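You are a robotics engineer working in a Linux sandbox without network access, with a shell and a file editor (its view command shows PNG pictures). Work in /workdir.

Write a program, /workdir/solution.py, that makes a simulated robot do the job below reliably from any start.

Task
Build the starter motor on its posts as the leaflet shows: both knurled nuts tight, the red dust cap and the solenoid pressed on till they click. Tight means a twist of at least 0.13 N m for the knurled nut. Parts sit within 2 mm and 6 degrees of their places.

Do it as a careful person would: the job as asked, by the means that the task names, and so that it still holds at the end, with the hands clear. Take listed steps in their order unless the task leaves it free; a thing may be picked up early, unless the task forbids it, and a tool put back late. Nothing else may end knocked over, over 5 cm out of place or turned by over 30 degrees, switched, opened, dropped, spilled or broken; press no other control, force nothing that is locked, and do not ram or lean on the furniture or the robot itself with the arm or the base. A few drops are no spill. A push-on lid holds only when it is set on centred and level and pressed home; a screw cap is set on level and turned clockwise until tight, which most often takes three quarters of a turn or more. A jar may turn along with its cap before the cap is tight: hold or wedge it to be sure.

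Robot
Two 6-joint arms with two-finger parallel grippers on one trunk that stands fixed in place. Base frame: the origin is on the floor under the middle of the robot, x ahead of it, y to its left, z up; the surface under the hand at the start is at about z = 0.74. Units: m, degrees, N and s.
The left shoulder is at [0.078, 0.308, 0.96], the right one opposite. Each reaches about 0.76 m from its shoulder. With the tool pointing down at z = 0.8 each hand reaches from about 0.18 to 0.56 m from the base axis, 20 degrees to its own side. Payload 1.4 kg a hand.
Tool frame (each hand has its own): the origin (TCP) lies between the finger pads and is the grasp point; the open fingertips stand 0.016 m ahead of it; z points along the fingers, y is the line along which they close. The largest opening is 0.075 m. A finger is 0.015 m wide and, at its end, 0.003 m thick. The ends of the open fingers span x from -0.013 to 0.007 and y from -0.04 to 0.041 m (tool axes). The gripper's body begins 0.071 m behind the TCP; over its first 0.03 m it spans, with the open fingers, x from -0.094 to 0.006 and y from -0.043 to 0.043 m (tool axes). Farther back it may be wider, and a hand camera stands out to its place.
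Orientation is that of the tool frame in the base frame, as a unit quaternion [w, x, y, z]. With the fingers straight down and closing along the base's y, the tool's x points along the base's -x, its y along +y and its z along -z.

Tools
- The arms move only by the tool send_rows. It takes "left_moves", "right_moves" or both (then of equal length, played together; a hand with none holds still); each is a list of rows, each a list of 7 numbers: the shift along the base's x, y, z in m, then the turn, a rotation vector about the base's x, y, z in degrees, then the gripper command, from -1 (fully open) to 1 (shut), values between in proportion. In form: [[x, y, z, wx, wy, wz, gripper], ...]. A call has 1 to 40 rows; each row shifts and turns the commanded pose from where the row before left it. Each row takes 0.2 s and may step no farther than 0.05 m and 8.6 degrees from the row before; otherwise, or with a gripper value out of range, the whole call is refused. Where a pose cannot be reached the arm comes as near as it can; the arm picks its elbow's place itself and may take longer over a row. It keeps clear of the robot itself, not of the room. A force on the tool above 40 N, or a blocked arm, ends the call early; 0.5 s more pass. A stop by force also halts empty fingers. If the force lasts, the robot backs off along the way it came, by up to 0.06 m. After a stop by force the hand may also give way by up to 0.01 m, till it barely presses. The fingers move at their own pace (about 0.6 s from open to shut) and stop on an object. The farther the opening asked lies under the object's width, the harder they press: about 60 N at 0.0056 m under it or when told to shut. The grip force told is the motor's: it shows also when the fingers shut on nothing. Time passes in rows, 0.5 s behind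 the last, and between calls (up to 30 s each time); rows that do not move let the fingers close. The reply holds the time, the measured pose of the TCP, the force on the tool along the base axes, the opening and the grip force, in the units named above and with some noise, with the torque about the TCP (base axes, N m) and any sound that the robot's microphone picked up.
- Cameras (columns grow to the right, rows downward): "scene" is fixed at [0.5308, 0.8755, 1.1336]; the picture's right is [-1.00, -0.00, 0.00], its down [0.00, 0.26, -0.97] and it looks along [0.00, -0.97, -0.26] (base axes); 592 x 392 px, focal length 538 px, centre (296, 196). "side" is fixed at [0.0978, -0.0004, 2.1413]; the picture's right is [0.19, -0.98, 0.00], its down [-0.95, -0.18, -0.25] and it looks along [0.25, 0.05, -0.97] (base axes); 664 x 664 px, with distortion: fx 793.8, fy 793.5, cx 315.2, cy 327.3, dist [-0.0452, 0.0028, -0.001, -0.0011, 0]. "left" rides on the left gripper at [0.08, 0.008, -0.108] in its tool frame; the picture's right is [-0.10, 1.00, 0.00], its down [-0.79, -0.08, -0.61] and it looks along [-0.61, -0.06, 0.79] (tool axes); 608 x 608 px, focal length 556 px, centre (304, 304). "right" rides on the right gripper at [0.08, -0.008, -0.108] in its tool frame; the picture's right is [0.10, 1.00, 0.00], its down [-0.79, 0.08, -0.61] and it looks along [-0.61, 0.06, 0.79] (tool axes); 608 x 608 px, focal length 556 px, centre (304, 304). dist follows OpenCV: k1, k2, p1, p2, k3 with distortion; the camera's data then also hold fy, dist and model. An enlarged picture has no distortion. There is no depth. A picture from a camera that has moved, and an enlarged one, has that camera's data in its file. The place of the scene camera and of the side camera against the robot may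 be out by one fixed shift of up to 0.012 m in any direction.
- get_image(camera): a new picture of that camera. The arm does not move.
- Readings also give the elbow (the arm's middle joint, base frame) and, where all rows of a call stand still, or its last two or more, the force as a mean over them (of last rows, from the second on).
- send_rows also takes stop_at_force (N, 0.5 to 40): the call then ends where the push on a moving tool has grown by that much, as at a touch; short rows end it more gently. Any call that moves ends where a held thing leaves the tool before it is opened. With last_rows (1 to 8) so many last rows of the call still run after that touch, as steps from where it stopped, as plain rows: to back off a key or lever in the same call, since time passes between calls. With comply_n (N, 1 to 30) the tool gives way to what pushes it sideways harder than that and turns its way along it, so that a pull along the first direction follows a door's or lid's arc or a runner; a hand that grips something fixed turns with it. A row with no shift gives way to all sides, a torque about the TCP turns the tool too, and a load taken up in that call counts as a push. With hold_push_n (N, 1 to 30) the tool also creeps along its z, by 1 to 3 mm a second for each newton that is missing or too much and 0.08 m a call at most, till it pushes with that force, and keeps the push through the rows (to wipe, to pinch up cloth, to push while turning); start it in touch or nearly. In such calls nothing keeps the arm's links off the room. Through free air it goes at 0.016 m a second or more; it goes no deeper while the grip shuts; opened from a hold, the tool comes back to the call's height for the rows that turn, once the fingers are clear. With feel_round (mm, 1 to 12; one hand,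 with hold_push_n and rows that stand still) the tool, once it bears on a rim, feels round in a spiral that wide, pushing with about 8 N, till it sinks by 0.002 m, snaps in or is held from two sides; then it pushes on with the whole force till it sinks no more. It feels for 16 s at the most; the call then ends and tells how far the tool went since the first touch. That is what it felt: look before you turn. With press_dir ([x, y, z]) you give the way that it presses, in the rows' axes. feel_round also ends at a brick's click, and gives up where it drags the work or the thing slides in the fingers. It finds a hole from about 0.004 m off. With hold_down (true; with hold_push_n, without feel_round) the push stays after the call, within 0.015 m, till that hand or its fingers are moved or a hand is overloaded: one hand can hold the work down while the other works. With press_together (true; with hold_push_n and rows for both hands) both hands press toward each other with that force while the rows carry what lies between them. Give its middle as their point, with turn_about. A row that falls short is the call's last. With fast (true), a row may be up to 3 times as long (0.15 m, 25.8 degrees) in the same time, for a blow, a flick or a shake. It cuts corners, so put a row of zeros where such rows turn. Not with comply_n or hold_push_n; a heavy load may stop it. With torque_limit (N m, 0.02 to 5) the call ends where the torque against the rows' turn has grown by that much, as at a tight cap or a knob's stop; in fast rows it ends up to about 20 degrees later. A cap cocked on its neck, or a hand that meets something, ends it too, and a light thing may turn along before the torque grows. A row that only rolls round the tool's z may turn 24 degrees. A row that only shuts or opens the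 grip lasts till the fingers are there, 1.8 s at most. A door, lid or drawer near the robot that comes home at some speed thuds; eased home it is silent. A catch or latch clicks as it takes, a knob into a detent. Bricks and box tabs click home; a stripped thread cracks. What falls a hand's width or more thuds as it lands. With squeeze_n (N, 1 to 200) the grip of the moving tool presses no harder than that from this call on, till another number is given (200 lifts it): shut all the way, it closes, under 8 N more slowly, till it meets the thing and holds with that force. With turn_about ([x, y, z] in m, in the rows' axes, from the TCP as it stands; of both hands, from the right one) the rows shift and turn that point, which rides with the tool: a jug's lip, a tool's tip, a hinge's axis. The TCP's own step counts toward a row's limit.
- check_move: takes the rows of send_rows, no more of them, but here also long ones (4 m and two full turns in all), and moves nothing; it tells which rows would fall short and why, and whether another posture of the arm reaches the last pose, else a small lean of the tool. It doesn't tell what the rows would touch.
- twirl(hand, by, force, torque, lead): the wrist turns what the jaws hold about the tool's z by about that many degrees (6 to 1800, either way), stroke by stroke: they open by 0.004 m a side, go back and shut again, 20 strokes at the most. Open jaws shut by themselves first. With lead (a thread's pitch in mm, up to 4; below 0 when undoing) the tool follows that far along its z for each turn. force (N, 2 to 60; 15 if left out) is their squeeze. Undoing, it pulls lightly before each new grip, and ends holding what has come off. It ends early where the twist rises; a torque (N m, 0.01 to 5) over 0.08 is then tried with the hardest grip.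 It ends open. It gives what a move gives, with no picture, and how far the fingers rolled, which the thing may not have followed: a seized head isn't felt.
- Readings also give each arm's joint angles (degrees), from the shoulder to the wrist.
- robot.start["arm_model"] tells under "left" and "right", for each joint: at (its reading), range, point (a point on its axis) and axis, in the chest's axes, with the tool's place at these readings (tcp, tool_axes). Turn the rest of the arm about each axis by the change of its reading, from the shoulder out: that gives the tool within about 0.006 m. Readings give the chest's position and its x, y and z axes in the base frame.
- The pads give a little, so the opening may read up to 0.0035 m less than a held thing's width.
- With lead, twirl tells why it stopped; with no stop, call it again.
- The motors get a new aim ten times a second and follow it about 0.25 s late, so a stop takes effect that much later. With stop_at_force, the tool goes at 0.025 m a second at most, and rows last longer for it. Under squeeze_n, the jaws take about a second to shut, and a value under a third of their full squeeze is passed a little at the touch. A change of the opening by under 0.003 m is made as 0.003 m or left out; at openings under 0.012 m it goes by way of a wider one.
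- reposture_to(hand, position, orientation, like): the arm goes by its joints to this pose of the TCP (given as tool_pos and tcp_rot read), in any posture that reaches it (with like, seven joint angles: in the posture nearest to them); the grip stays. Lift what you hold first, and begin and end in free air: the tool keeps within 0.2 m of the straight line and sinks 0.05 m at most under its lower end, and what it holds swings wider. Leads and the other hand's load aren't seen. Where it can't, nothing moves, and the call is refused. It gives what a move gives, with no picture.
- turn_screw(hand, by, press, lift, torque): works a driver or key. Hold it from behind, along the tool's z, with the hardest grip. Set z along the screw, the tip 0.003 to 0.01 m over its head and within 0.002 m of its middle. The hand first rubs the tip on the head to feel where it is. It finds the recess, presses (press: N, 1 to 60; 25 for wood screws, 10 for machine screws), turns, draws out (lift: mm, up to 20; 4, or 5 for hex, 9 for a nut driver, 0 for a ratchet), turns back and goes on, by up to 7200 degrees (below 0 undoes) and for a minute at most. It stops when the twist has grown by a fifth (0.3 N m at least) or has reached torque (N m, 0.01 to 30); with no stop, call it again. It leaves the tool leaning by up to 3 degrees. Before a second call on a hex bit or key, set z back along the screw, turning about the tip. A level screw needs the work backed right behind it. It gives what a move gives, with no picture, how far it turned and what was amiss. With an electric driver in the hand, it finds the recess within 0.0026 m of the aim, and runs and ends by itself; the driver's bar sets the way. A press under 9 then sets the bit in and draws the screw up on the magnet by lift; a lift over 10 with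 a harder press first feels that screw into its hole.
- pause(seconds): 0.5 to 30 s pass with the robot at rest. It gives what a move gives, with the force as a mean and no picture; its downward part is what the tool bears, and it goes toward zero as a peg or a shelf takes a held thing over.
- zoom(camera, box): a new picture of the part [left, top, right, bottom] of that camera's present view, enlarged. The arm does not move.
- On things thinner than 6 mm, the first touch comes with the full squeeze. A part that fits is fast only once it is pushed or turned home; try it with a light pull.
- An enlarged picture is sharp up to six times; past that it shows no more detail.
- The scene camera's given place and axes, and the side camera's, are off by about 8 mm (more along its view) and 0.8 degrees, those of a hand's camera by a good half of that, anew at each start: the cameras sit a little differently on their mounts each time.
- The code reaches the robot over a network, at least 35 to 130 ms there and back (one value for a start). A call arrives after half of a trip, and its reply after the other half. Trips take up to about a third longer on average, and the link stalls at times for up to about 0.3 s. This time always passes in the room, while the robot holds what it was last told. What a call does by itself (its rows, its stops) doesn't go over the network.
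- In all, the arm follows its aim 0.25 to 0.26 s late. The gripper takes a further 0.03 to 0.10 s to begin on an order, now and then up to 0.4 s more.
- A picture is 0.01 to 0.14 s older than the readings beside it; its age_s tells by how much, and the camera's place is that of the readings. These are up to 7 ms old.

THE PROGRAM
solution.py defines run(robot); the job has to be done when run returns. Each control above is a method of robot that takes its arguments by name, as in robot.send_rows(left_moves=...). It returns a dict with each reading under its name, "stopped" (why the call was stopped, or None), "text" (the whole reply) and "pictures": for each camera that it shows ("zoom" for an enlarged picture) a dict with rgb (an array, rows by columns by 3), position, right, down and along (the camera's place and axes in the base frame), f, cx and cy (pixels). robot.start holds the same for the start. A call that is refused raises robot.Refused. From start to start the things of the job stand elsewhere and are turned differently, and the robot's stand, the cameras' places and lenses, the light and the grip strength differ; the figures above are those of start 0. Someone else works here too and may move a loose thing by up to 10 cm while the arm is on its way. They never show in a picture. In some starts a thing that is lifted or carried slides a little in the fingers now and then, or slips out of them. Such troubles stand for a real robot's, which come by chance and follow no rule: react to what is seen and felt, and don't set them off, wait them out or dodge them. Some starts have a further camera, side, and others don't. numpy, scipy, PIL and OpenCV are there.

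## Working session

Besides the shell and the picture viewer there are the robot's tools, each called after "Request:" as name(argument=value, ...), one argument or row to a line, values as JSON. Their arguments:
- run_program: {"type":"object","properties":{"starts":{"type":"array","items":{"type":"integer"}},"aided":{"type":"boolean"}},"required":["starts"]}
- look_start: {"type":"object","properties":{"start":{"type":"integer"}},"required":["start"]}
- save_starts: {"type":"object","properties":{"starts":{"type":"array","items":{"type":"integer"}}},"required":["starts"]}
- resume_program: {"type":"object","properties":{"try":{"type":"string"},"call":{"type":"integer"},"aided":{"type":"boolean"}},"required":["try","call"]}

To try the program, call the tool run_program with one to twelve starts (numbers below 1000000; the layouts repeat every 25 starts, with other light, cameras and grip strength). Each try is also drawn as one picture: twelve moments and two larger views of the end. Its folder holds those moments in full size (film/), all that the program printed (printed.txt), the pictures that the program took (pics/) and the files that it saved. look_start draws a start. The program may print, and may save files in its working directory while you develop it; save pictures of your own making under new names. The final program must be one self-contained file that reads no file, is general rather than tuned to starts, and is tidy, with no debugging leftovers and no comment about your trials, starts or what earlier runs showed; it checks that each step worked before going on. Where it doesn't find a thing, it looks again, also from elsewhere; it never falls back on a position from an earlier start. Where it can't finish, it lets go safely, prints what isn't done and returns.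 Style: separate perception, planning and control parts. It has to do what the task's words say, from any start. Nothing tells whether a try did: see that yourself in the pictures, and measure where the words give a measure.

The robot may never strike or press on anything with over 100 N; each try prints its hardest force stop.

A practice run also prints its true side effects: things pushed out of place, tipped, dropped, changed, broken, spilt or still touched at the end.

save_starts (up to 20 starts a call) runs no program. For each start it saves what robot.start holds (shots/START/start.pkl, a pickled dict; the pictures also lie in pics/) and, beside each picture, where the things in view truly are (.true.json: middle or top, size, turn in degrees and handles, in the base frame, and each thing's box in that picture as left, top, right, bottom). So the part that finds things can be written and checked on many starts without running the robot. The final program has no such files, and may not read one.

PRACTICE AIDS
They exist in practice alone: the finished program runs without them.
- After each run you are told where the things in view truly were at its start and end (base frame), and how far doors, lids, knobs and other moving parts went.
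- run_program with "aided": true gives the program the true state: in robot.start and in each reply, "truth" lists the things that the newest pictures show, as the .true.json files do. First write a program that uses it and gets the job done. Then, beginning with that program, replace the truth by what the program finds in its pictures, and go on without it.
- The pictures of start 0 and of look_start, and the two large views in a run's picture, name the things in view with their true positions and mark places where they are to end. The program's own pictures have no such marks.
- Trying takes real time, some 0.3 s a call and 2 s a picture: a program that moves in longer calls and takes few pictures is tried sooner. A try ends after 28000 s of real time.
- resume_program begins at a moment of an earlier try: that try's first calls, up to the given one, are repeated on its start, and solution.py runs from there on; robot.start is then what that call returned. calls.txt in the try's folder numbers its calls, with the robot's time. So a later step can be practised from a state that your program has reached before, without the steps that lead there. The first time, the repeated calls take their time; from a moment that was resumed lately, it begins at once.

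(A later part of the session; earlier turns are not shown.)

```bash
cd /workdir; ls runs/048_start59/pics | tail; P=runs/048_start59/pics; python3 tools/montage.py /tmp/m1.png 3 0.8 $(ls $P/*.png | tail -4) runs/047_start59/pics/$(ls runs/047_start59/pics | grep scene.png | tail -1) runs/047_start59/pics/$(ls runs/047_start59/pics | grep right.png | tail -1); cat src/j_arms.py; sed -n 50,173p src/d_parts.py
```

```text
310_scene.json
310_scene.png
311_side.json
311_side.png
312_left.json
312_left.png
313_right.json
313_right.png
from f_calibration import *
from i_routes import *

FRICTION = np.array([0.16, 0.48, 0.36, 0.25, 0.28, 0.22])
STIFFNESS = np.radians([75, 70, 75, 10.5, 10.5, 10.5])
STEP_SCATTER = np.array([0.16, 0.10, 0.11, 0.10, 0.09, 0.08])
BLOCKING_STRAIN = np.array([1.3, 1.8, 2.0, 4.0, 3.5, 3.0])
JOINT_SETS = np.array(list(itertools.product((False, True), repeat=6))[1:])
SHOULDER_JOINT = np.eye(6)[1]


class Stuck(Exception):
    """Something that was tried did not work out."""


class NoWay(Stuck):
    """An arm has no clear way to where it should go."""


class BadGrip(Stuck):
    """A part can't be put in its place as the hand holds it."""


class Lost(Stuck):
    """A part has left the hand or the place where it was."""

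    def __init__(self, kind, where, how):
        super().__init__(f"the {kind.name} {how}")
        self.kind, self.where = kind, where


def grip_value(opening):
    return float(np.clip(1 - 2 * opening / FULL_OPENING, -1, 1))


class Arm:
    """One arm: what it was told, what it reads, and what it holds.

    Each joint trails its aim by a bias and by its friction, on the side given by way. The orders sent lie beyond
    the aims by what the joints give under a force: the load's weight, less any push. lash tells on which side of its
    play the first joint lies. fix takes the calibrated tool pose to the true one as last seen near here. exit lists
    the points through which the tool gets back into free air."""

    def __init__(self, hand, reply):
        self.hand, self.grip, self.load = hand, -1.0, None
        self.q = joint_reading(reply, hand)
        self.aim, self.told, self.way = self.q.copy(), self.q.copy(), np.zeros(6)
        self.bias, self.friction = np.zeros(6), FRICTION.copy()
        self.lash, self.fix, self.push, self.astray, self.exit = 0.0, np.eye(4), 0.0, False, []
        self.free_twists = []
        self.read(reply)

    def read(self, reply, passing=()):
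        q = joint_reading(reply, self.hand)
        first = [self.q[0], *(p[0] for p in passing if abs(p[0] - q[0]) > 0.8), q[0]]
        for change in np.diff(first):
            self.lash = float(np.clip(self.lash + change * (abs(change) > 0.04) / USUAL_PLAY, -1, 1))
        self.q, self.width = q, reply[self.hand + "_width"]

    def hold(self, load):
        self.load, self.push, self.bias = load, 0.0, self.bias * (self.weight < 0.3)

    @property
    def weight(self):
        return self.load.kind.grams * 9.81e-3 if self.load else 0.0

    @property
    def posture(self):
        return Posture(self.hand, self.q, self.lash)

    @property
    def strain(self):
        """By how many degrees each joint is held back from its aim, beyond what is usual."""
        return self.aim - self.q - self.bias - self.way * self.friction

    def is_held_back(self, by):
        """Whether the joints are strained beyond the usual, so that the tool lags by a distance."""
        lag = jacobian(self.hand, self.q, arm_chain(self.hand, self.q)[0][:3, 3])[:3] @ self.strain
        return bool((np.abs(self.strain) > BLOCKING_STRAIN).any() and np.linalg.norm(lag) > by)

    def learn_trail(self, before):
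        """Learns from how the joints have come to rest after a move through free air."""
        surprise = np.clip(self.strain, -0.8, 0.8) * (np.abs(self.q - before) > 0.15)
        self.bias = np.clip(self.bias + 0.3 * surprise, -1.5, 1.5)
        self.friction = np.clip(self.friction + 0.17 * surprise * self.way, 0.5 * FRICTION, 2.2 * FRICTION)

    def give(self, q, force):
        """By how many degrees the joints give way to a force on the middle of what the hand holds."""
        point = apply(arm_chain(self.hand, q)[0], self.load.middle if self.load else EZ * 0.012)
        return np.degrees(force @ jacobian(self.hand, q, point)[:3]) / STIFFNESS

    def order_for(self, aim):
        return aim + self.give(aim, EZ * (self.weight - self.push))

    def slack_aim(self):
        """An aim that urges the joints on less, so that a jolt leaves the arm where it is."""
        way, self.way = self.way, np.zeros(6)
        return self.aim - way * 0.7 * FRICTION

    def aims_along(self, joints):
        """Aims that take the joints through some angles. Joints that needn't move keep their aims."""
        aim, anchor, aims = self.aim.copy(), self.q.copy(), []
        for q in joints:
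            moved = np.abs(q - anchor) > 0.1
            self.way[moved], anchor[moved] = np.sign(q - anchor)[moved], q[moved]
            aim[moved] = (q + self.bias + self.way * self.friction)[moved]
            aims.append(aim.copy())
        return aims

    def aim_after(self, step):
        """The aim for a small step of some joints. A joint that goes on the same way is always urged further."""
        way = np.sign(step)
        change = self.q + step + self.bias + way * self.friction - self.aim
        change = way * np.maximum(way * change, np.maximum(0.6 * np.abs(step), 0.12))
        self.way = np.where(step != 0, way, self.way)
        return self.aim + change


class Rig:
    """Moves the arms, in true coordinates."""

    def __init__(self, robot, calibration):
        self.robot, self.calibration, self.reply = robot, calibration, robot.start
        self.arms, self.heard = {hand: Arm(hand, robot.start) for hand in HANDS}, ""

    def tool(self, hand):
        arm = self.arms[hand]
        return arm.fix @ self.calibration.tool(arm.posture)

    def joints(self, hand):
        return self.arms[hand].q + self.calibration.offsets(hand, self.arms[hand].q)

    def readings_at(self, hand, joints, lash=0.0):
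        return np.array([q - self.calibration.offsets(hand, q, lash) for q in joints])

    def bodies(self, hand):
        """A hand as shapes, with what it holds."""
        arm, tool = self.arms[hand], self.tool(hand)
        held = [(arm.load.kind.shape, tool @ arm.load.T)] if arm.load else []
        return gripper_bodies(tool, arm.width) + held

    def take_reply(self, reply, aims=None):
        self.reply = reply
        for hand, arm in self.arms.items():
            arm.read(reply, (aims or {}).get(hand, ()))

    def rebase(self, hand):
        arm = self.arms[hand]
        arm.told, arm.way, arm.push, arm.astray = arm.q.copy(), np.zeros(6), 0.0, True
        arm.aim = arm.q - arm.give(arm.q, EZ * arm.weight)

    def resync(self, hand):
        """Gives an arm in free air its order anew, whole, after a move that fell short left that order in doubt."""
        arm = self.arms[hand]
        arm.aim, arm.way = arm.q.copy(), np.zeros(6)
        order = arm.order_for(arm.aim)
        tool = arm_chain(hand, order, AS_READ)[0]
        try:
            self.take_reply(self.robot.reposture_to(hand=hand, position=tool[:3, 3].tolist(), like=np.insert(order, 2, 0).tolist(),
                                                    orientation=np.roll(Rotation.from_matrix(tool[:3, :3]).as_quat(), 1).tolist()))
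            arm.told, arm.bias, arm.astray = order, np.zeros(6), False
        except self.robot.Refused:
            arm.aim = arm.told - arm.give(arm.q, EZ * arm.weight)

    def play(self, aims, pace=1.0, rest=0, free=False, grip=None, **options):
        """Takes the arms through their lists of aims together.

        rest is the number of still rows after the move, and grip their grip; free says that nothing is touched."""
        before = {hand: self.arms[hand].q for hand in aims}
        rows = {}
        for hand, corners in aims.items():
            arm = self.arms[hand]
            tools, orders = [arm_chain(hand, arm.told)[0]], [arm.order_for(aim) for aim in corners]
            for a, b in zip([arm.told, *orders], orders):
                tools += joint_steps(hand, a, b, 0.048 * pace, 8.4 * pace)[1]
            tools = inv(ARM_STANDS[hand]) @ np.array(tools)
            rows[hand] = [[*(b[:3, 3] - a[:3, 3]).tolist(), *np.degrees(rotvec(b[:3, :3] @ a[:3, :3].T)).tolist(), arm.grip]
                          for a, b in zip(tools, tools[1:])]
            arm.aim, arm.told = corners[-1], orders[-1]
        count = max(map(len, rows.values())) + rest
        for hand in rows:
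            self.arms[hand].grip = self.arms[hand].grip if grip is None else grip
            rows[hand] += [[0.0] * 6 + [self.arms[hand].grip]] * (count - len(rows[hand]))
        for first in range(0, count, 40):
            try:
                reply = self.robot.send_rows(**{hand + "_moves": rows[hand][first:first + 40] for hand in rows}, **options)
            except self.robot.Refused as refusal:
                reply = {**self.reply, "stopped": str(refusal), "heard": ""}
            trouble = reply["stopped"] or any(words in reply["text"] for words in ("out of reach", "leant on"))
            self.heard += reply.get("heard") or ""
            self.take_reply(reply, aims if trouble or first + 40 >= count else None)
            for hand, arm in self.arms.items():
                lost = arm.load if arm.load and arm.width < max(0.35 * arm.load.width, arm.load.width - 9 * MM) else None
                if lost or (hand in aims and arm.load and "left the tool" in str(trouble)):
                    lost, arm.load = arm.load, None
                    self.rebase(hand)
                    raise Lost(lost.kind, apply(self.tool(hand), lost.middle), "has left the hand")
            if trouble:
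                for hand in aims:
                    self.rebase(hand)
                note("stopped", text=[line for line in reply["text"].split("\n") if "stopped" in line or "out of reach" in line or "leant" in line])
                raise Stuck("a move was cut short")
        for hand in aims if free else ():
            arm = self.arms[hand]
            if arm.is_held_back(17 * MM):
                note("blocked", strain=arm.strain)
                arm.way = np.zeros(6)
                self.play({hand: [arm.q.copy()]})
                raise Stuck("the hand has met something")
            if not arm.is_held_back(8 * MM):
                arm.learn_trail(before[hand])

    def travel(self, paths, pace=1.0):
        """Follows paths of true joint angles through free air."""
        for hand in paths:
            self.arms[hand].fix, self.arms[hand].exit = np.eye(4), []
            if self.arms[hand].astray:
                self.resync(hand)
        self.play({hand: self.arms[hand].aims_along(self.readings_at(hand, path)) for hand, path in paths.items()}, pace, rest=2, free=True)

    def motor_angles(self, hand, tools):
        """The readings at which the tool is at some true poses."""
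        arm = self.arms[hand]
        joints = solve_joints(hand, inv(arm.fix) @ np.array(tools))[0]
        lash = np.clip(arm.lash + (joints[-1, 0] - self.joints(hand)[0]) / USUAL_PLAY, -1, 1)
        return np.clip(self.readings_at(hand, joints, lash), JOINT_LOW - 1, JOINT_HIGH + 1)

    def follow(self, hand, tools, **options):
        self.play({hand: self.arms[hand].aims_along(self.motor_angles(hand, tools))}, **options)

    def go_straight(self, hand, goal, stride=0.02, **options):
        """Moves the tool along a line, by a stride a row."""
        start = self.tool(hand)
        distance, angle = gap(start, goal)
        shares = np.linspace(0, 1, int(max(distance / stride, angle / 6)) + 2)[1:]
        self.follow(hand, [blend(start, goal, s) for s in shares], **options)

    def step_joints(self, hand, step, **options):
        self.play({hand: [self.arms[hand].aim_after(step)]}, **options)

    def miss(self, hand, goal, point, tolerances):
        """How far a point of the tool is from where a goal pose has it, and the tool's turn, in tolerances."""
        tool = self.tool(hand)
        return motion_between(tool, goal, apply(tool, point)) / in_metres(tolerances)

    def is_within(self, hand, goal, point, tolerances):
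        x, y, z, *turns = self.miss(hand, goal, point, tolerances)
        return max(math.hypot(x, y), abs(z), np.linalg.norm(turns)) < 1

    def settle(self, hand, goal, point, tolerances, tries=5):
        """Brings the tool to a pose within tolerances (mm and degrees, base axes), moving as few joints as it can."""
        for _ in range(tries):
            if self.is_within(hand, goal, point, tolerances):
                return True
            arm = self.arms[hand]
            rates = jacobian(hand, self.joints(hand), apply(self.calibration.tool(arm.posture), point))
            step = surest_step(rates / in_metres(tolerances)[:, None], self.miss(hand, goal, point, tolerances), arm.way)
            self.step_joints(hand, step, rest=1 + int(np.abs(step).max() > 0.6), free=True)
        return self.is_within(hand, goal, point, tolerances)

    def set_opening(self, hand, opening):
        self.arms[hand].grip = grip_value(opening)
        self.play({hand: [self.arms[hand].aim]})

    def let_go(self, hand, opening):
        arm = self.arms[hand]
        arm.hold(None)
        arm.grip = grip_value(opening)
        self.play({hand: [arm.slack_aim()]}, rest=1)

    def shut(self, hand, squeeze):
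        self.play({hand: [self.arms[hand].slack_aim()]}, rest=1, grip=1.0, squeeze_n=squeeze)


def in_metres(tolerances):
    return np.r_[np.array(tolerances[:3]) * MM, np.radians(tolerances[3:])]


def surest_step(rates, miss, way):
    """The step of the joints that is likeliest to end near the goal, given how each joint that moves will scatter."""
    options = []
    for joints in JOINT_SETS:
        used, step = rates[:, joints], np.zeros(6)
        step[joints] = np.linalg.solve(used.T @ used + 0.3 * np.eye(joints.sum()), used.T @ miss)
        scatter = rates * joints * (STEP_SCATTER + 0.04 * (step * way <= 0) + 0.04 * np.abs(step))
        spread, left = scatter @ scatter.T + 0.25 * np.eye(6), miss - rates @ step
        if np.abs(step[joints]).min() > 0.06 or joints.all():
            options.append((left @ np.linalg.solve(spread, left) + np.linalg.slogdet(spread)[1], step))
    return min(options, key=lambda option: option[0])[1]
SLOT = box(-6.55, 6.55, -56, -16, 45, 63.5, "steel")
HOUSING = housing_shape()
BOARD_TOP = Shape([box(-150, 150, -275, 275, -1.2, -1, "board").placed(pose(p=BOARD_MIDDLE))])

# A place to grip: its width and extent along the part's axis (mm), where its middle lies in the tool's x and y
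# (mm), the turns about the part's axis at which it exists (None: all round), and how the fingers are turned askew
# to it (a rotation vector).
Hold = namedtuple("Hold", "width z0 z1 at turns skew", defaults=((0, 0), None, (0, 0, 0)))


class Kind:
    """A kind of part. period is the turn after which it looks the same (0: any); flips: the same upside down."""

    def __init__(self, name, solids, holds, grams, period=0, flips=False, squeeze=40, stands=True, lying_tilt=90):
        self.name, self.shape, self.holds = name, Shape(solids), holds
        self.grams, self.period, self.flips, self.squeeze = grams, period, flips, squeeze
        self.stands, self.lying_tilt = stands, lying_tilt
        self.height = self.shape.skin[:, 2].max()


def fork_solids():
    solids = [box(-12, 31.5, -4, 4, 0, 4.3, "white"), box(-0.25, 7.3, -6.1, 6.1, 4.3, 16, "white"),
              prism([(-11.8, 8.2), (-11.8, -8.2), (-15.7, -3.65), (-15.7, 3.65)], 0, 4.3, "white")]
    for k in (-1, 1):
        solids += [prism([(-31.5, k * 15.1), (-19.5, k * 15.1), (-22.7, k * 11.6), (-31.5, k * 11.6)], 0, 4.3, "white"),
                   prism([(-19.5, k * 15.1), (-11.8, k * 8.2), (-15.7, k * 3.65), (-22.7, k * 11.6)], 0, 4.3, "white")]
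    return solids


def bar(width, z0, z1, middle, angle):
    """Holds, from either side, on a bar that runs at an angle through a point."""
    return [Hold(width, z0, z1, (turn(EZ, -a) @ [*middle, 0])[:2], (a,)) for a in (angle, angle + 180)]


def walls(width, z0, z1, radius):
    return [Hold(width, z0, z1, (0, k * radius)) for k in (-1, 1)]


QUARTERS, THIRDS = (0, 90, 180, 270), (0, 120, 240)
PINION = Kind("pinion drive", [Tube(12.8, 0, 14.1, "dark", 5.2, rough=1.2), Tube(18, 14.1, 34.4, "brass", 5.2, (0.4, 0.4)),
                               Tube(11, 34.4, 41.9, "dark", 5.2, (0, 0.3, 0, 1.5))],
              [Hold(22, 34.4, 42), Hold(36, 14, 34)], 180)
FORK = Kind("shift fork", fork_solids(), bar(7.55, 4.3, 16, (3.5, 0), 90) + bar(12.2, 4.3, 16, (3.5, 0), 0), 5, period=360,
            lying_tilt=0)
RING = Kind("ring gear", [Tube(26, 0, 3.9, "blue", 5.2, (0.6, 0, 0, 1.6)), Tube(26, 3.9, 20, "blue", 22.2, (0, 0, 0, 1)),
                          Tube(22.2, 3.9, 16, "blue", 21.4, outline=False)], [Hold(52, 1, 20), *walls(3.8, 5, 20, 24.1)], 55)
CARRIER = Kind("planet carrier", [Tube(5, 0, 55, "steel", bevels=(2,)), Tube(18.95, 55, 58.9, "steel", bevels=(0.6, 0.6))]
               + [Tube(2.45, 58.9, 67.1, "steel", bevels=(0, 0.6), at=heading(a)[:2] * PIN_CIRCLE) for a in THIRDS],
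               [Hold(37.9, 55.3, 58.7), Hold(10, 2, 55)], 50, period=120, stands=False, lying_tilt=76)
PLANET = Kind("planet gear", [Tube(8.5, 0, 8, "dark", 2.68, rough=0.4)], [Hold(16, 0, 8)], 10, flips=True, squeeze=25)
TOOTH_PITCH = 24
TOOTHED_PLANET = Shape([Tube(7.03, 0, 8.1, "dark", 2.69)] + [Tooth((6.88, 1.05), (8.49, 0.4), 8.1, a, "dark") for a in range(0, 360, TOOTH_PITCH)])
COVER = Kind("gear cover plate", [Tube(22, 0, 3, "brass", 5.5, (1,)), Tube(26, 3, 5, "brass", 5.5, (0.3, 0.3)),
                                  Tube(10, 5, 13, "brass", 5.5, (0, 0.3, 0, 1.5))], [Hold(20, 5, 13)], 80,
             lying_tilt=0)
ARMATURE = Kind("armature", [Tube(5.2, 0, 8.8, "dark", rough=0.5), Tube(5.1, 8.8, 24.3, "steel"),
                             Tube(18.7, 24.3, 32.2, "copper", rough=0.5), Tube(21.3, 32.2, 64.3, "dark", rough=0.4),
                             Tube(18.7, 64.3, 71, "copper", rough=0.5), Tube(12.4, 71, 87, "copper", rough=0.3),
                             Tube(4, 87, 102, "steel", bevels=(0, 1.2))],
                [Hold(24.6, 71, 87), Hold(42.4, 32, 64), Hold(8, 87, 101)], 480, squeeze=60, stands=False)
LABEL = Label(30.1, 31.3, 51.6, 180, 50)
FRAME = Kind("field frame", [Tube(30, 0, 80, "black", 26.36, (0.4, 0.4, 1.2, 1.2)),
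                             Tube(26.36, 14, 66, "black", 22.2, (0, 0, 1.2, 1.2)), LABEL],
             [Hold(60, 0, 80), *walls(3.64, 66, 80, 28.2)], 460, period=360, squeeze=60)
BRUSH_PLATE = Kind("brush plate", [Tube(26, 0, 4, "brown", 13.25, (1,)), Tube(30, 4, 6, "brown", 13.25, (0.4, 0.4))]
                   + [box(14.75, 23.75, -5, 5, 6, 14, "gold", yaw=a) for a in QUARTERS]
                   + [box(12.9, 14.75, -3.75, 3.75, 7.5, 13, "black", yaw=a) for a in QUARTERS],
                   [Hold(47.5, 6, 14, turns=QUARTERS), Hold(60, 4, 6)], 30, period=90, lying_tilt=0)
BRACKET = Kind("end bracket", [Tube(29.9, 0, 10, "steel", 26.5, (0.4, 0.3)), Tube(29.9, 10, 14, "steel", 4.26, (0.3, 0.4)),
                               Tube(9.9, 14, 24, "steel", 4.26, (0, 0.4))]
               + [Tube(7.95, 8, 14, "steel", 3.3, (0.3, 0.3), at=(k * STUD, 0), notch=(90 + 90 * k, 40)) for k in (-1, 1)]
               + [box(k * 28, k * 33, -6.5, 6.5, 8, 14, "steel") for k in (-1, 1)],
               [Hold(20, 14, 24), Hold(60, 0, 14)], 90, period=180, lying_tilt=0)
CAP = Kind("dust cap", [Tube(13, 0, 9.5, "red", 10, (0.3, 0.2)), Tube(13, 9.5, 12, "red", 0, (0.2, 1))],
           [Hold(26, 0, 11)], 5, squeeze=20)
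NUT = Kind("knurled nut", [Tube(7.05, 0, 1.9, "gold", 3.3, (0.45, 0, 0.8)), Tube(8.9, 1.9, 12, "gold", 3.3, rough=0.25)],
           [Hold(18, 1.9, 12)], 15, squeeze=25)
PLUNGER = Kind("solenoid plunger", [Tube(11, 0, 34, "steel", bevels=(1, 1.3)), Tube(3.9, 34, 45, "steel", bevels=(0, 1.2))],
               [Hold(22, 0, 33), Hold(8, 34, 44)], 60)
SPRING = Kind("return spring", [Tube(6.05, 0, 20.6, "dark", 5.05, rough=0.3)], [Hold(12.6, 0, 20.6)], 5, flips=True, squeeze=15)
SOLENOID = Kind("solenoid", [Tube(21, 0, 48, "brass", 11.35, (0.3, 0.3, 2)), Tube(20, 48, 62, "black", 0, (0, 2))]
                + [prism([heading(a)[:2] * 6.4 + (k * 10, 0) for a in range(0, 360, 60)], 62, 65.8, "copper") for k in (-1, 1)]
                + [Tube(3.4, 65.8, 72.6, "copper", at=(k * 10, 0)) for k in (-1, 1)], [Hold(42, 0, 48)], 300, period=180, squeeze=60)
HOLDERS = Shape([Tube(13.7, -0.8, top, "white", 5.5, (0, 0.5, 0, 0.8), at=at) for at, top in (((133.2, -80.3), 40.7), ((124.5, 120.1), 20.7))])
LEAFLET = Shape([Block(*([(x + dx, y, z) for x, y, z in ((0, -210, 2), (0, 210, 2), (149, 210, 259), (149, -210, 259))]
                         for dx in (4, 0)), "white")])
KINDS = (PINION, FORK, RING, CARRIER, PLANET, COVER, ARMATURE, FRAME, BRUSH_PLATE, BRACKET, CAP, NUT, PLUNGER, SPRING,
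         SOLENOID)

# A tight spot on a part's way down: the height of its foot there, the height on the part that meets the spot, the
# play (all mm), and whether the spot belongs to the step's base rather than to the housing.
Gate = namedtuple("Gate", "height lead play on_base", defaults=(False,))
# A step of the leaflet. seat: x, y, z (mm) and turn of the part in the bench frame. slide: how far above its seat
# the part is guided well enough to be let go. base: an earlier part, with play of its own, that this one goes onto.
# tilts: how the tool may lean against the part's axis. lean: how far the part is held leaning toward the motor's axis.
ANY_TILT = -180, 180
Step = namedtuple("Step", "kind seat gates slide base tilts lean", defaults=(None, ANY_TILT, 0))
STEPS = [Step(PINION, (0, 0, 11, 0), [Gate(40, 14, 1.7)], 22),
         Step(FORK, (0, -27.8, 46, -90), [Gate(58.7, 4, 0.9), Gate(52.5, 0, 1.3)], 8),
         Step(RING, (0, 0, 54, 0), [Gate(63, 0, 2.0)], 4),
         Step(CARRIER, (0, 0, 3, 0), [Gate(58, 0, 2.2)], 36),
         *[Step(PLANET, (*heading(a)[:2] * PIN_CIRCLE, 62, 0), [Gate(74, 0, 1.5, True), Gate(70, 0, 0.9, True)], 10, CARRIER,
                (-45, -10), 7) for a in THIRDS],
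         Step(COVER, (0, 0, 71, 0), [Gate(74, 0, 1.8)], 0),
         Step(ARMATURE, (0, 0, 62, 0), [Gate(84, 0, 1.6)], 0),
         Step(FRAME, (0, 0, 63, 0), [Gate(170, 0, 4), Gate(112, 14, 2.2, True), Gate(76, 0, 1.5)], 4, ARMATURE),
         Step(BRUSH_PLATE, (0, 0, 139, 45), [Gate(170, 0, 4), Gate(149, 0, 1.0, True)], 0, ARMATURE),
         Step(BRACKET, (0, 0, 145, 0), [Gate(162, 8, 1.3)], 4),
         Step(CAP, (0, 0, 160, 0), [Gate(169, 0, 1.0)], 0),
         *[Step(NUT, (k * STUD, 0, 159, 0), [Gate(170, 0, 1.2)], 0) for k in (1, -1)],
         Step(PLUNGER, (0, SEAT, 54, 0), [Gate(63, 0, 1.7)], 3),
         Step(SPRING, (0, SEAT, 88.7, 0), [Gate(99.7, 0, 1.9, True)], 4, PLUNGER),
         Step(SOLENOID, (0, SEAT, 63, 0), [Gate(110, 0, 4, True), Gate(88, 0, 2.5, True)], 0, PLUNGER)]


def seat_pose(step):
    return pose(turn(EZ, step.seat[3]), np.array(step.seat[:3]) * MM)


def steps_of(kind):
    return [step for step in STEPS if step.kind is kind]


PLANET_SET = Shape([solid.placed(seat_pose(step)) for step in steps_of(PLANET) for solid in PLANET.shape.solids])
```

View /tmp/m1.png

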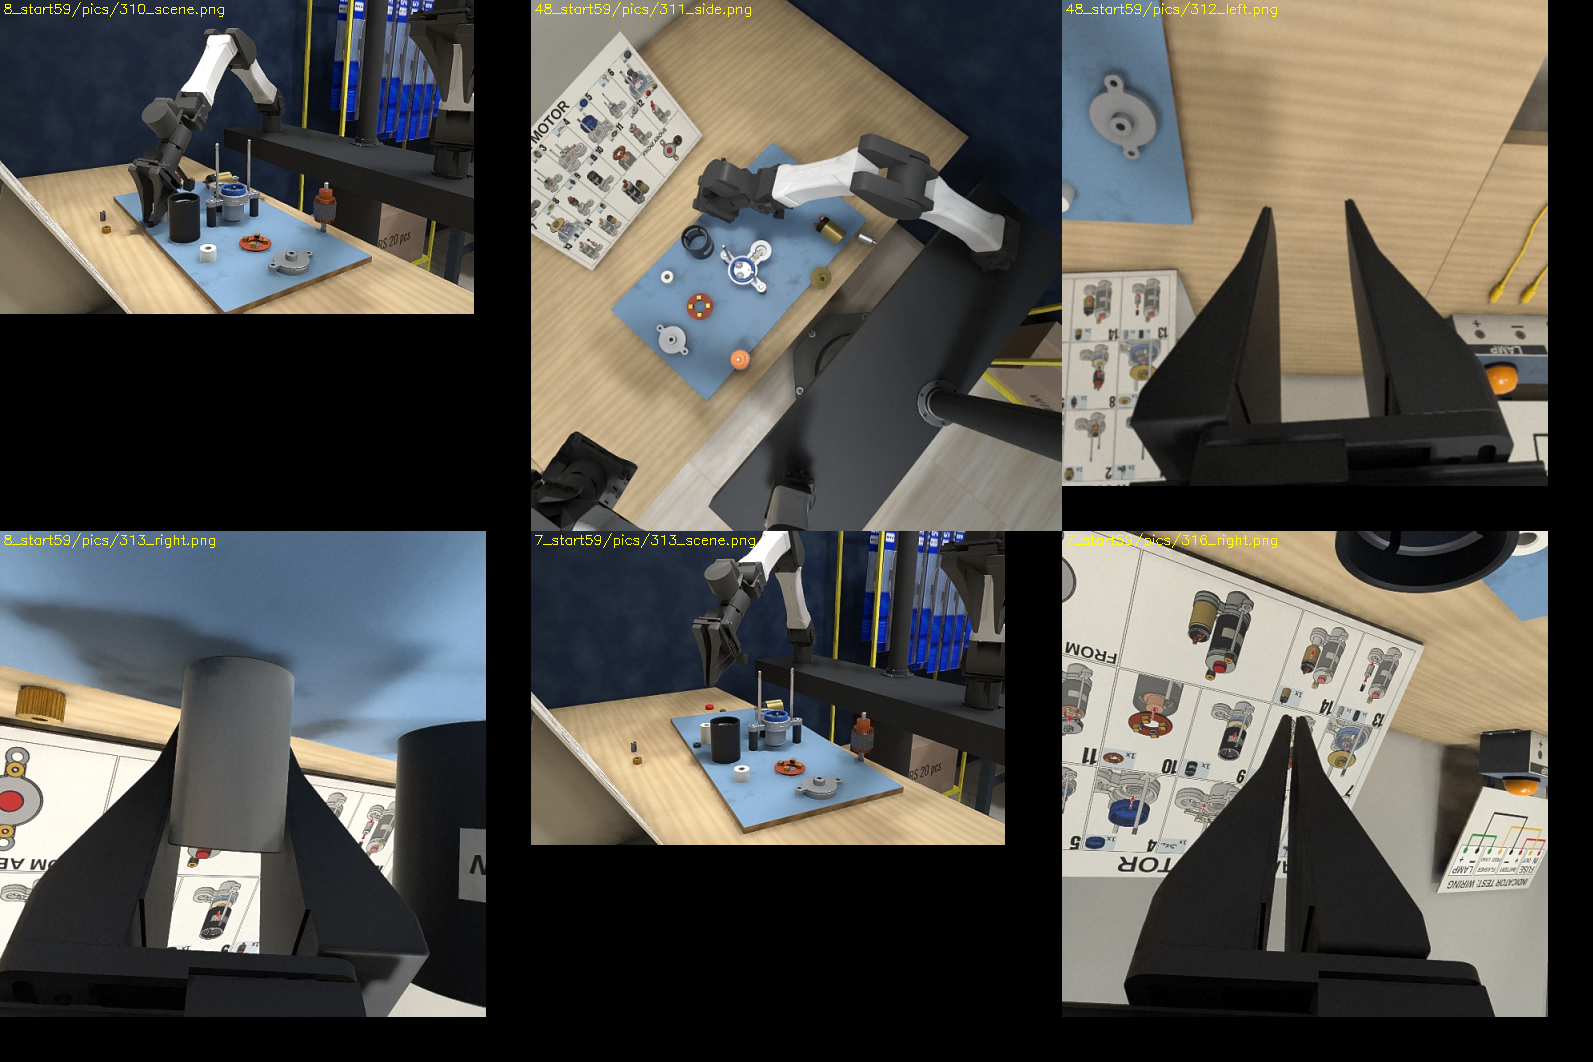

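```bash
cd /workdir; cat src/h_grasps.py
```

```text
from g_world import *

SPIN_STEP = 15
TYPICAL_SQUEEZE_COST = 0.3
# A planet has to stand out so far under the fingertips to catch its pin before they meet the ring's rim.
PLANET_LEAD = 4.8 * MM


def leaning_tool(azimuth, tilt):
    """Tool axes with the fingers leaning from straight down toward a heading, closing level."""
    z = heading(azimuth) * math.sin(math.radians(tilt)) - EZ * math.cos(math.radians(tilt))
    y = heading(azimuth + 90)
    return np.column_stack([cross(y, z), y, z])


def spins(turns):
    poses = np.tile(np.eye(4), (len(turns), 1, 1))
    poses[:, :3, :3] = Rotation.from_euler("z", np.reshape(turns, (-1, 1)), degrees=True).as_matrix()
    return poses


def symmetries(kind):
    """The motions that leave a part looking the same."""
    turns = spins(np.arange(0, 360, kind.period or SPIN_STEP))
    return np.concatenate([turns, end_for_end(kind) @ turns]) if kind.flips else turns


def spun_toward(kind, T, other):
    """Of the poses in which a part looks as it does at T, the one that is turned most like another."""
    poses = T @ spins(np.arange(0, 360, kind.period or 2))
    return poses[np.einsum("nij,ij->n", poses[:, :3, :3], other[:3, :3]).argmax()]


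def end_for_end(kind):
    return pose(turn(EX, 180), EZ * kind.height)


# An aim of the tool at a hold is a row of: its turn about the part's axis, its tilt, a point of its pads (mm from their
# middle, and from their tips), and the height on the part (mm) that this point is put at.
def usual_aims(kind, hold):
    span = hold.z1 - hold.z0
    heights = np.arange(hold.z0 - 4, hold.z1 + 6, 1.5) if span < 15 else np.linspace(hold.z0 + 4, hold.z1 - 4, 6)
    turns = [a for a in hold.turns or range(0, 360, SPIN_STEP) if a < (kind.period or 1)]
    aims = list(itertools.product(turns, range(-130, 141, 10), [0], [5] + [13] * (span > 11), heights))
    if kind in (NUT, SPRING):
        aims += itertools.product([0], (-140, -130, -120, 120, 130, 140), [0], [2.5], heights)
    if kind is PLANET:
        aims += itertools.product([0], range(-45, -9, 5), [-4.8], [0], [hold.z1 - 2.3])
    return np.array(aims, float)


def random_aims(hold, seed, count=20000):
    rng = np.random.default_rng(seed)
    turns = rng.choice(hold.turns, count) if hold.turns else rng.uniform(0, 360, count)
    return np.c_[turns, rng.uniform((-180, -4, 0.3, hold.z0 - 2), (180, 4, 9, hold.z1 + 2), (count, 4))]


def aimed_tools(hold, aims):
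    """The poses of the tool, in the part's frame, for some aims at a hold."""
    turns, tilt, aside, depth, height = aims.T
    tools = np.tile(np.eye(4), (len(aims), 1, 1))
    axes = Rotation.from_rotvec(hold.skew, degrees=True) * Rotation.from_euler("ZY", np.c_[turns, 180 - tilt], degrees=True)
    tools[:, :3, :3] = axes.as_matrix()
    points = spins(turns)[:, :3, :2] @ hold.at + np.outer(height, EZ)
    tools[:, :3, 3] = (points - axes.apply(np.c_[aside, 0 * aside, 16 - depth])) * MM
    return tools


def skew_slack(hold):
    """How much farther apart the pads may bear for closing askew."""
    return 0.45 * MM * np.linalg.norm(hold.skew)


def pad_contact(hold, aims):
    """Length (mm) and middle height of the line along which the pads touch a hold, allowing for a small miss."""
    _, tilt, aside, depth, height = aims.T[..., None]
    heights, lengths = np.arange(hold.z0 + 0.25, hold.z1, 0.5), []
    sin, cos = np.sin(np.radians(tilt)), np.cos(np.radians(tilt))
    for miss in (-1.5, 1.5, 0):
        x, z = aside - miss * cos - (heights - height) * sin, 16 - depth + miss * sin - (heights - height) * cos
        front, back = (np.interp(z, FINGER_SECTIONS[::-1, 0], FINGER_SECTIONS[::-1, k]) for k in (1, 2))
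        touching = (np.abs(z) < 16) & (x < front) & (x > np.maximum(back, -12))
        lengths.append(0.5 * touching.sum(1))
    return np.min(lengths, 0), touching @ heights / np.maximum(touching.sum(1), 1)


# A way to hold a part: the tool's pose in the part's frame, its cost, the width and the height at which the pads bear,
# the tool's tilt, whether only the corners of the fingers hold, and how much narrower the grip may turn out.
Grip = namedtuple("Grip", "tool cost width contact tilt shallow slack", defaults=(0.0,))


def least_contact(kind, hold):
    return min(1.2 if kind is PLANET else 3.5 if kind.grams > 12 else 2.5, hold.z1 - hold.z0 - 0.8)


def grips_at(kind, hold, aims, least):
    """The grips for those of some aims at a hold that give a least length (mm) of contact."""
    length, height = pad_contact(hold, aims)
    tools, width = aimed_tools(hold, aims), hold.width * MM + skew_slack(hold)
    part = Obstacles([(kind.shape, np.eye(4))])

    def clear(rows, *misses):
        for miss in misses:
            if rows.any():
                rows[rows] = part.clearance(raised(tools[rows], EZ * miss * MM), width + 2 * MM, width + 4 * MM, enough=MM) > 0.3 * MM
        return rows

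    good = clear(length >= least, 0)
    forgiving = clear(good.copy(), -1.2, 1.2)
    _, tilt, _, depth, _ = aims.T
    cost = (1 + kind.grams / 140) * (2 / np.maximum(length, 1) - 0.08) + 0.15 * (depth < 10) + 0.5 * ~forgiving
    cost += 0.4 * bool(hold.at[1] and not hold.turns) + 0.03 * np.linalg.norm(hold.skew)
    return [Grip(tools[k], cost[k], width, height[k] * MM, tilt[k], depth[k] == 0, skew_slack(hold)) for k in np.flatnonzero(good)]


class Grips:
    """Some grips on a kind of part, as arrays. Each makes a group with those that differ only by the part's symmetry."""

    def __init__(self, kind, grips, taken=False):
        motions, self.taken = symmetries(kind), taken
        self.listed, self.groups, self.group = grips, len(grips), np.repeat(np.arange(len(grips)), len(motions))
        tools, self.cost, self.width, self.contact, self.tilt, self.shallow, _ = (np.array(column)[self.group] for column in zip(*grips))
        self.tools = np.tile(motions, (len(grips), 1, 1)) @ tools


@functools.lru_cache(2)
def grips_of(kind):
    return Grips(kind, [grip for hold in kind.holds for grip in grips_at(kind, hold, usual_aims(kind, hold), least_contact(kind, hold))])


class Load(Thing):
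    """A part in a hand: its pose in the tool frame, and the grip that it was taken with."""

    def __init__(self, kind, T, grip):
        super().__init__(kind, T)
        self.grip, self.width = grip, grip.width

    def grips(self):
        """The grip as it is now."""
        return Grips(self.kind, [self.grip._replace(tool=inv(self.T), cost=0.0)], taken=True)


def raised(tools, by):
    tools = np.array(tools)
    tools[..., :3, 3] += by
    return tools


def raised_along(tool, shifts):
    return raised(np.tile(tool, (len(shifts), 1, 1)), shifts)


def comes_from_above(tools):
    return (np.abs(tools[:, 2, 1]) < 0.55) & (tools[:, 2, 2] < 0.2)


def reach_cost(hand, tools):
    """How awkward tool poses are for an arm; infinite where it can't take them."""
    q, margin = solve_joints(hand, tools)
    cost = 2.0 / np.maximum(margin, 1) + 0.3 * (np.abs(q[:, 4] - 90) / 60) ** 2 + 0.1 * (q[:, 5] / 100) ** 2
    cost += (np.maximum(55 - q[:, 2], 0) / 16) ** 2
    room = trunk_gap(hand, tools)
    return np.where((margin > 4.5) & (room > 3 * MM), cost + 0.5 * (room < 18 * MM), np.inf)


# How the hand comes to a part or leaves it: the grip used, how far above the pose the part is let go, the opening,
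# the straight way of the open hand into free air, and that of the hand with the part once it has lifted it free.
Access = namedtuple("Access", "cost index lift opening way carry")


def headroom(others, shape, T):
    """How far a part has to rise from a pose to come free of any holder that it is in, and of all else close round it."""
    points = others.points.reshape(-1, 3)
    level = points * [1, 1, 0] + EZ * apply(T, shape.middle)[2]
    around = shape.hull_distance(apply(inv(T), level)) < 3 * MM
    return max(points[around, 2].max(initial=0) - apply(T, shape.skin)[:, 2].min() + 5 * MM, 10 * MM)


class Setting:
    """A part, and all that is in the way of a hand that moves it."""

    def __init__(self, world, thing):
        self.world, self.thing, self.others = world, thing, world.obstacles(without=thing)


class Site:
    """A pose of a part, and what each grip costs there. The costs are guesses until they have been checked.

    At a tight site, as on the motor, the hand keeps only a little distance from other things."""

    def __init__(self, setting, T, step=None, grips=None, tight=False):
        self.setting, self.world, self.thing, self.others = setting, setting.world, setting.thing, setting.others
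        self.T, self.up, self.step, self.grips = T, T[2, :3], step, grips or grips_of(self.thing.kind)
        self.headroom = (step.gates[0].height - step.seat[2] + 12) * MM if step else headroom(self.others, self.thing.kind.shape, T)
        self.lifts = np.unique(np.linspace(0, step.slide if step else 0, 8).round()) * MM
        if self.thing.kind is PLANET and step:
            self.lifts = self.lifts[-1:]
        self.tight = tight or self.world.on_motor(apply(T, self.thing.kind.shape.middle))
        self.least, self.margins = (0.7 * MM, (2.0, 4.0)) if self.tight else (2.5 * MM, (5.0, 9.0))
        self.checked, self.costs = {}, {hand: self.guess(hand) for hand in HANDS}

    def tools(self, rows):
        return self.T @ self.grips.tools[rows]

    def guess(self, hand):
        tools, kind = self.T @ self.grips.tools, self.thing.kind
        cost = np.full(len(tools), np.inf)
        least, most = self.step.tilts if self.step else ANY_TILT
        rows = np.flatnonzero(comes_from_above(tools) & (self.grips.tilt >= least) & (self.grips.tilt <= most))
        if self.step and kind is PLANET:
            rows = rows[self.grips.shallow[rows]]
            rows = rows[transformed(self.grips.tools[rows], gripper_points(self.grips.width[rows]))[..., 2].min(1) > PLANET_LEAD]
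        cost[rows] = reach_cost(hand, tools[rows]) * (1 + self.grips.shallow[rows])
        if self.step and kind is PLANET:
            cost += 0.06 * np.maximum(-15 - self.grips.tilt, 0)
        if not self.step and not self.grips.taken:
            rows = np.flatnonzero(np.isfinite(cost) & self.grips.shallow)
            cost[rows[~self.can_touch_down(tools[rows])]] = np.inf
        rows = np.flatnonzero(np.isfinite(cost))
        cost[rows] += 0.5 * reach_cost(hand, raised(tools[rows], EZ * self.headroom))
        above_ground = ground_clearance(self.world, tools[rows], self.grips.width[rows] + 2 * self.margins[0] * MM)
        cost[rows] += np.where(above_ground > 1.4 * MM, 2 * MM / np.maximum(above_ground, MM) - 0.05, np.inf)
        cost += 1.2 * self.world.failures_near(hand, tools)
        moment = 0.12 * kind.grams * np.abs(self.grips.contact - kind.height / 2) * math.hypot(*self.T[:2, 2])
        return cost + 1.5 * np.abs(tools[:, 2, 1]) + moment + moment ** 3 + TYPICAL_SQUEEZE_COST

    def can_touch_down(self, tools):
        """Whether the fingertips can be set on the ground round a part that lies flat, with nothing else touching."""
        world, middle = self.world, apply(self.T, self.thing.kind.shape.middle)
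        level = world.ground(middle)
        if abs(self.T[2, 2]) < 0.99 or middle[2] - level > 8 * MM or not len(tools):
            return np.zeros(len(tools), bool)
        points = transformed(tools, gripper_points(np.full(len(tools), 30 * MM)))
        sink = points[..., 2].min(1) - level
        heights = points[..., 2] - sink[:, None]
        free = (heights > world.ground(points, 7 * MM) - 0.1 * MM) & ((heights > level + MM) | (world.ground(points, -3 * MM) >= level))
        return free.all(1) & (self.others.clearance(raised(tools, -np.outer(sink, EZ)), 16 * MM, 30 * MM, enough=3 * MM) > 2 * MM)

    def best_of_groups(self, hand):
        return self.costs[hand].reshape(self.grips.groups, -1).min(1)

    def check(self, hand, group):
        """The best access with a grip of a group, or None where checking it has made it dearer."""
        rows = np.flatnonzero((self.grips.group == group) & np.isfinite(self.costs[hand]))
        rows = rows[np.argsort(self.costs[hand][rows])]
        if (hand, rows[0]) in self.checked:
            return self.checked[hand, rows[0]]
        cramped = self.others.wrist_clearance(hand, self.tools(rows)) < 2 * MM
        if cramped.any():
            self.costs[hand][rows[cramped]] = np.inf
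            return None
        rows = np.array([k for k in rows[:8] if (hand, k) not in self.checked])
        widths = self.grips.width[rows]
        least, margins = self.least, self.margins
        best = {}
        for lift, margin in itertools.product(self.lifts[::-1], margins):
            live = np.array([(lift, margin) == (self.lifts[-1], margins[0]) or k in best for k in rows])
            openings = np.minimum(widths[live] + 2 * margin * MM, FULL_OPENING)
            room = self.others.clearance(raised(self.tools(rows[live]), EZ * lift), widths[live], openings, enough=8 * MM)
            for k, opening, space in zip(rows[live], openings, room):
                cost = least / max(space, 1e-4) * 1.5 + 1.2 * lift / max(self.lifts[-1], 15 * MM) + 0.1 * (margin == margins[0])
                if space > least and (k not in best or cost < best[k][0]):
                    best[k] = cost, lift, opening
        for k in rows:
            crowding, *ways = self.ways_out(hand, k, *best[k][1:]) if k in best else [np.inf]
            self.costs[hand][k] += crowding + best.get(k, [0])[0] - TYPICAL_SQUEEZE_COST
            self.checked[hand, k] = Access(self.costs[hand][k], k, *best[k][1:], *ways) if crowding < np.inf else None
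        return None

    def ways_out(self, hand, index, lift, opening):
        """The cost of the ways into free air, and these ways: that of the open hand, and that of the hand with the part."""
        tool, width, shape = self.tools(index), self.grips.width[index], self.thing.kind.shape
        crowding, way = way_out(hand, raised(tool, EZ * lift), opening, [self.others, Obstacles([(shape, self.T)])])
        rising = raised_along(tool, np.outer(np.linspace(lift, self.headroom, 6)[1:], EZ))
        if way is None or self.others.clearance(rising, width, width, enough=2 * MM).min() < 0.8 * MM:
            return np.inf, None, None
        more, carry = way_out(hand, rising[-1], width, [self.others], (shape, inv(self.grips.tools[index])))
        return crowding + more, way, carry


def way_out(hand, tool, opening, obstacles, load=None):
    """The cost of the best straight way that takes a hand into free air (up, back along its fingers, or aslant), and that
    way. The farther the hand is on it, the more room it should have from the first of the obstacles."""
    closing, back = tool[:3, 1], -tool[:3, 2]
    lengths = np.array([4, 10, 18, 28, 40, 55, 70, 85, 100, 120, 140, 160]) * MM
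    aside, wanted, best = unit(cross(closing, EZ)), np.minimum(0.7 * MM + 0.1 * lengths, 7 * MM), (np.inf, None)
    for direction in [unit(EZ - closing[2] * closing), back, unit(back + EZ)] + [unit(EZ + k * aside) for k in (1, -1)]:
        tools = raised_along(tool, np.outer(lengths, direction))
        rooms = [some.clearance(tools, opening, opening, load) for some in obstacles]
        room = np.min([obstacles[0].wrist_clearance(hand, tools), *rooms], 0)
        good = np.minimum.accumulate(room) > (2.5 if load else 0.7) * MM
        good &= np.minimum.accumulate(solve_joints(hand, tools)[1]) > 3
        good &= (np.minimum.accumulate(room[::-1])[::-1] > 11 * MM) & (lengths > 25 * MM)
        if good.any():
            cost = 0.6 * max((wanted / rooms[0])[:good.argmax() + 1].max() - 1, 0)
            best = (cost, direction * lengths[good.argmax()]) if cost < best[0] - 0.2 else best
        if best[0] < 0.2:
            break
    return best


def within_reach(site, tools):
    """Which of some tool poses, in the frame of a part, either hand can take where the part lies."""
    tools = site.T @ tools
    rows = np.flatnonzero(comes_from_above(tools))
    return rows[np.isfinite(np.minimum(*(reach_cost(hand, tools[rows]) for hand in HANDS)))]


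def has_room(site, tools, width):
    """Whether an open hand has room at each of some tool poses, in the frame of a part."""
    tools, opening = site.T @ tools, width + 2 * site.margins[0] * MM
    free = ground_clearance(site.world, tools, opening) > 1.4 * MM
    if free.any():
        free[free] = site.others.clearance(tools[free], width, opening, enough=3 * MM) > site.least
    return free


def end_grips(site, count=12000):
    """Grips on the two ends of a short, round part that lies on its side."""
    kind = site.thing.kind
    if kind not in (NUT, PLANET, CAP, SPRING, PINION) or abs(site.T[2, 2]) > 0.5:
        return []
    face = min(hold.width for hold in kind.holds) / 2 * MM
    turns, beyond, aside = np.random.default_rng(0).uniform((0, -face, -face - 5 * MM), (360, face, face + 5 * MM), (count, 3)).T
    overlap = 0.8 * face - np.hypot(np.maximum(np.abs(aside) - 5.4 * MM, 0), np.maximum(-beyond, 0))
    across = pose(np.column_stack([EY, EZ, EX]), EZ * kind.height / 2 - EX * 16 * MM)
    tools = spins(turns) @ raised_along(across, np.c_[beyond, aside, 0 * aside])
    rows = within_reach(site, tools)
    rows = rows[(overlap[rows] > 3 * MM) & has_room(site, tools[rows], kind.height)]
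    costs = 0.8 + (np.abs(aside) - beyond) / face / 2
    return [Grip(tools[k], costs[k], kind.height, kind.height / 2, 90, False) for k in rows[np.argsort(costs[rows])][:40]]


def spare_grips(site, skews=(0,) * 8):
    """Grips for a loose part that is hard to get at: those of very many, drawn at random, that fit where it lies.

    They may be askew about the vertical by some angles. Then the part turns into line, or is held by its corners."""
    kind, fitting = site.thing.kind, end_grips(site)
    for hold, (seed, skew) in itertools.product(kind.holds, enumerate(skews)):
        hold = hold._replace(skew=site.up * skew)
        aims, least = random_aims(hold, seed), least_contact(kind, hold) * (0.6 if site.tight and kind.grams < 12 else 1)
        tools = aimed_tools(hold, aims)
        rows = within_reach(site, tools)[:3000]
        rows = rows[pad_contact(hold, aims[rows])[0] >= least][:1500]
        rows = rows[has_room(site, tools[rows], hold.width * MM + skew_slack(hold))][:25]
        fitting += grips_at(kind, hold, aims[rows], least) if len(rows) else []
    return fitting and Grips(kind, fitting)


class InHand:
    """The start of a route for a part that a hand holds already."""

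    def __init__(self, world, hand, load):
        self.setting, self.hand, self.grips, self.up = Setting(world, load), hand, load.grips(), -load.T[2, :3]

    def best_of_groups(self, hand):
        return np.array([0.0 if hand == self.hand else np.inf])

    def check(self, hand, group):
        return True


Transfer = namedtuple("Transfer", "cost hand source target take give")


def transfer_costs(source, target):
    style = source.grips.cost.reshape(source.grips.groups, -1)[:, 0]
    return np.array([style + source.best_of_groups(hand) + target.best_of_groups(hand) for hand in HANDS])


def best_transfer(source, target, at_most=np.inf):
    """The cheapest way to carry a part from one site to another in one grip."""
    while True:
        costs = transfer_costs(source, target)
        side, group = np.unravel_index(costs.argmin(), costs.shape)
        if not costs[side, group] < at_most:
            return None
        give = target.check(HANDS[side], group)
        take = give and source.check(HANDS[side], group)
        if take:
            return Transfer(costs[side, group], HANDS[side], source, target, take, give)
```

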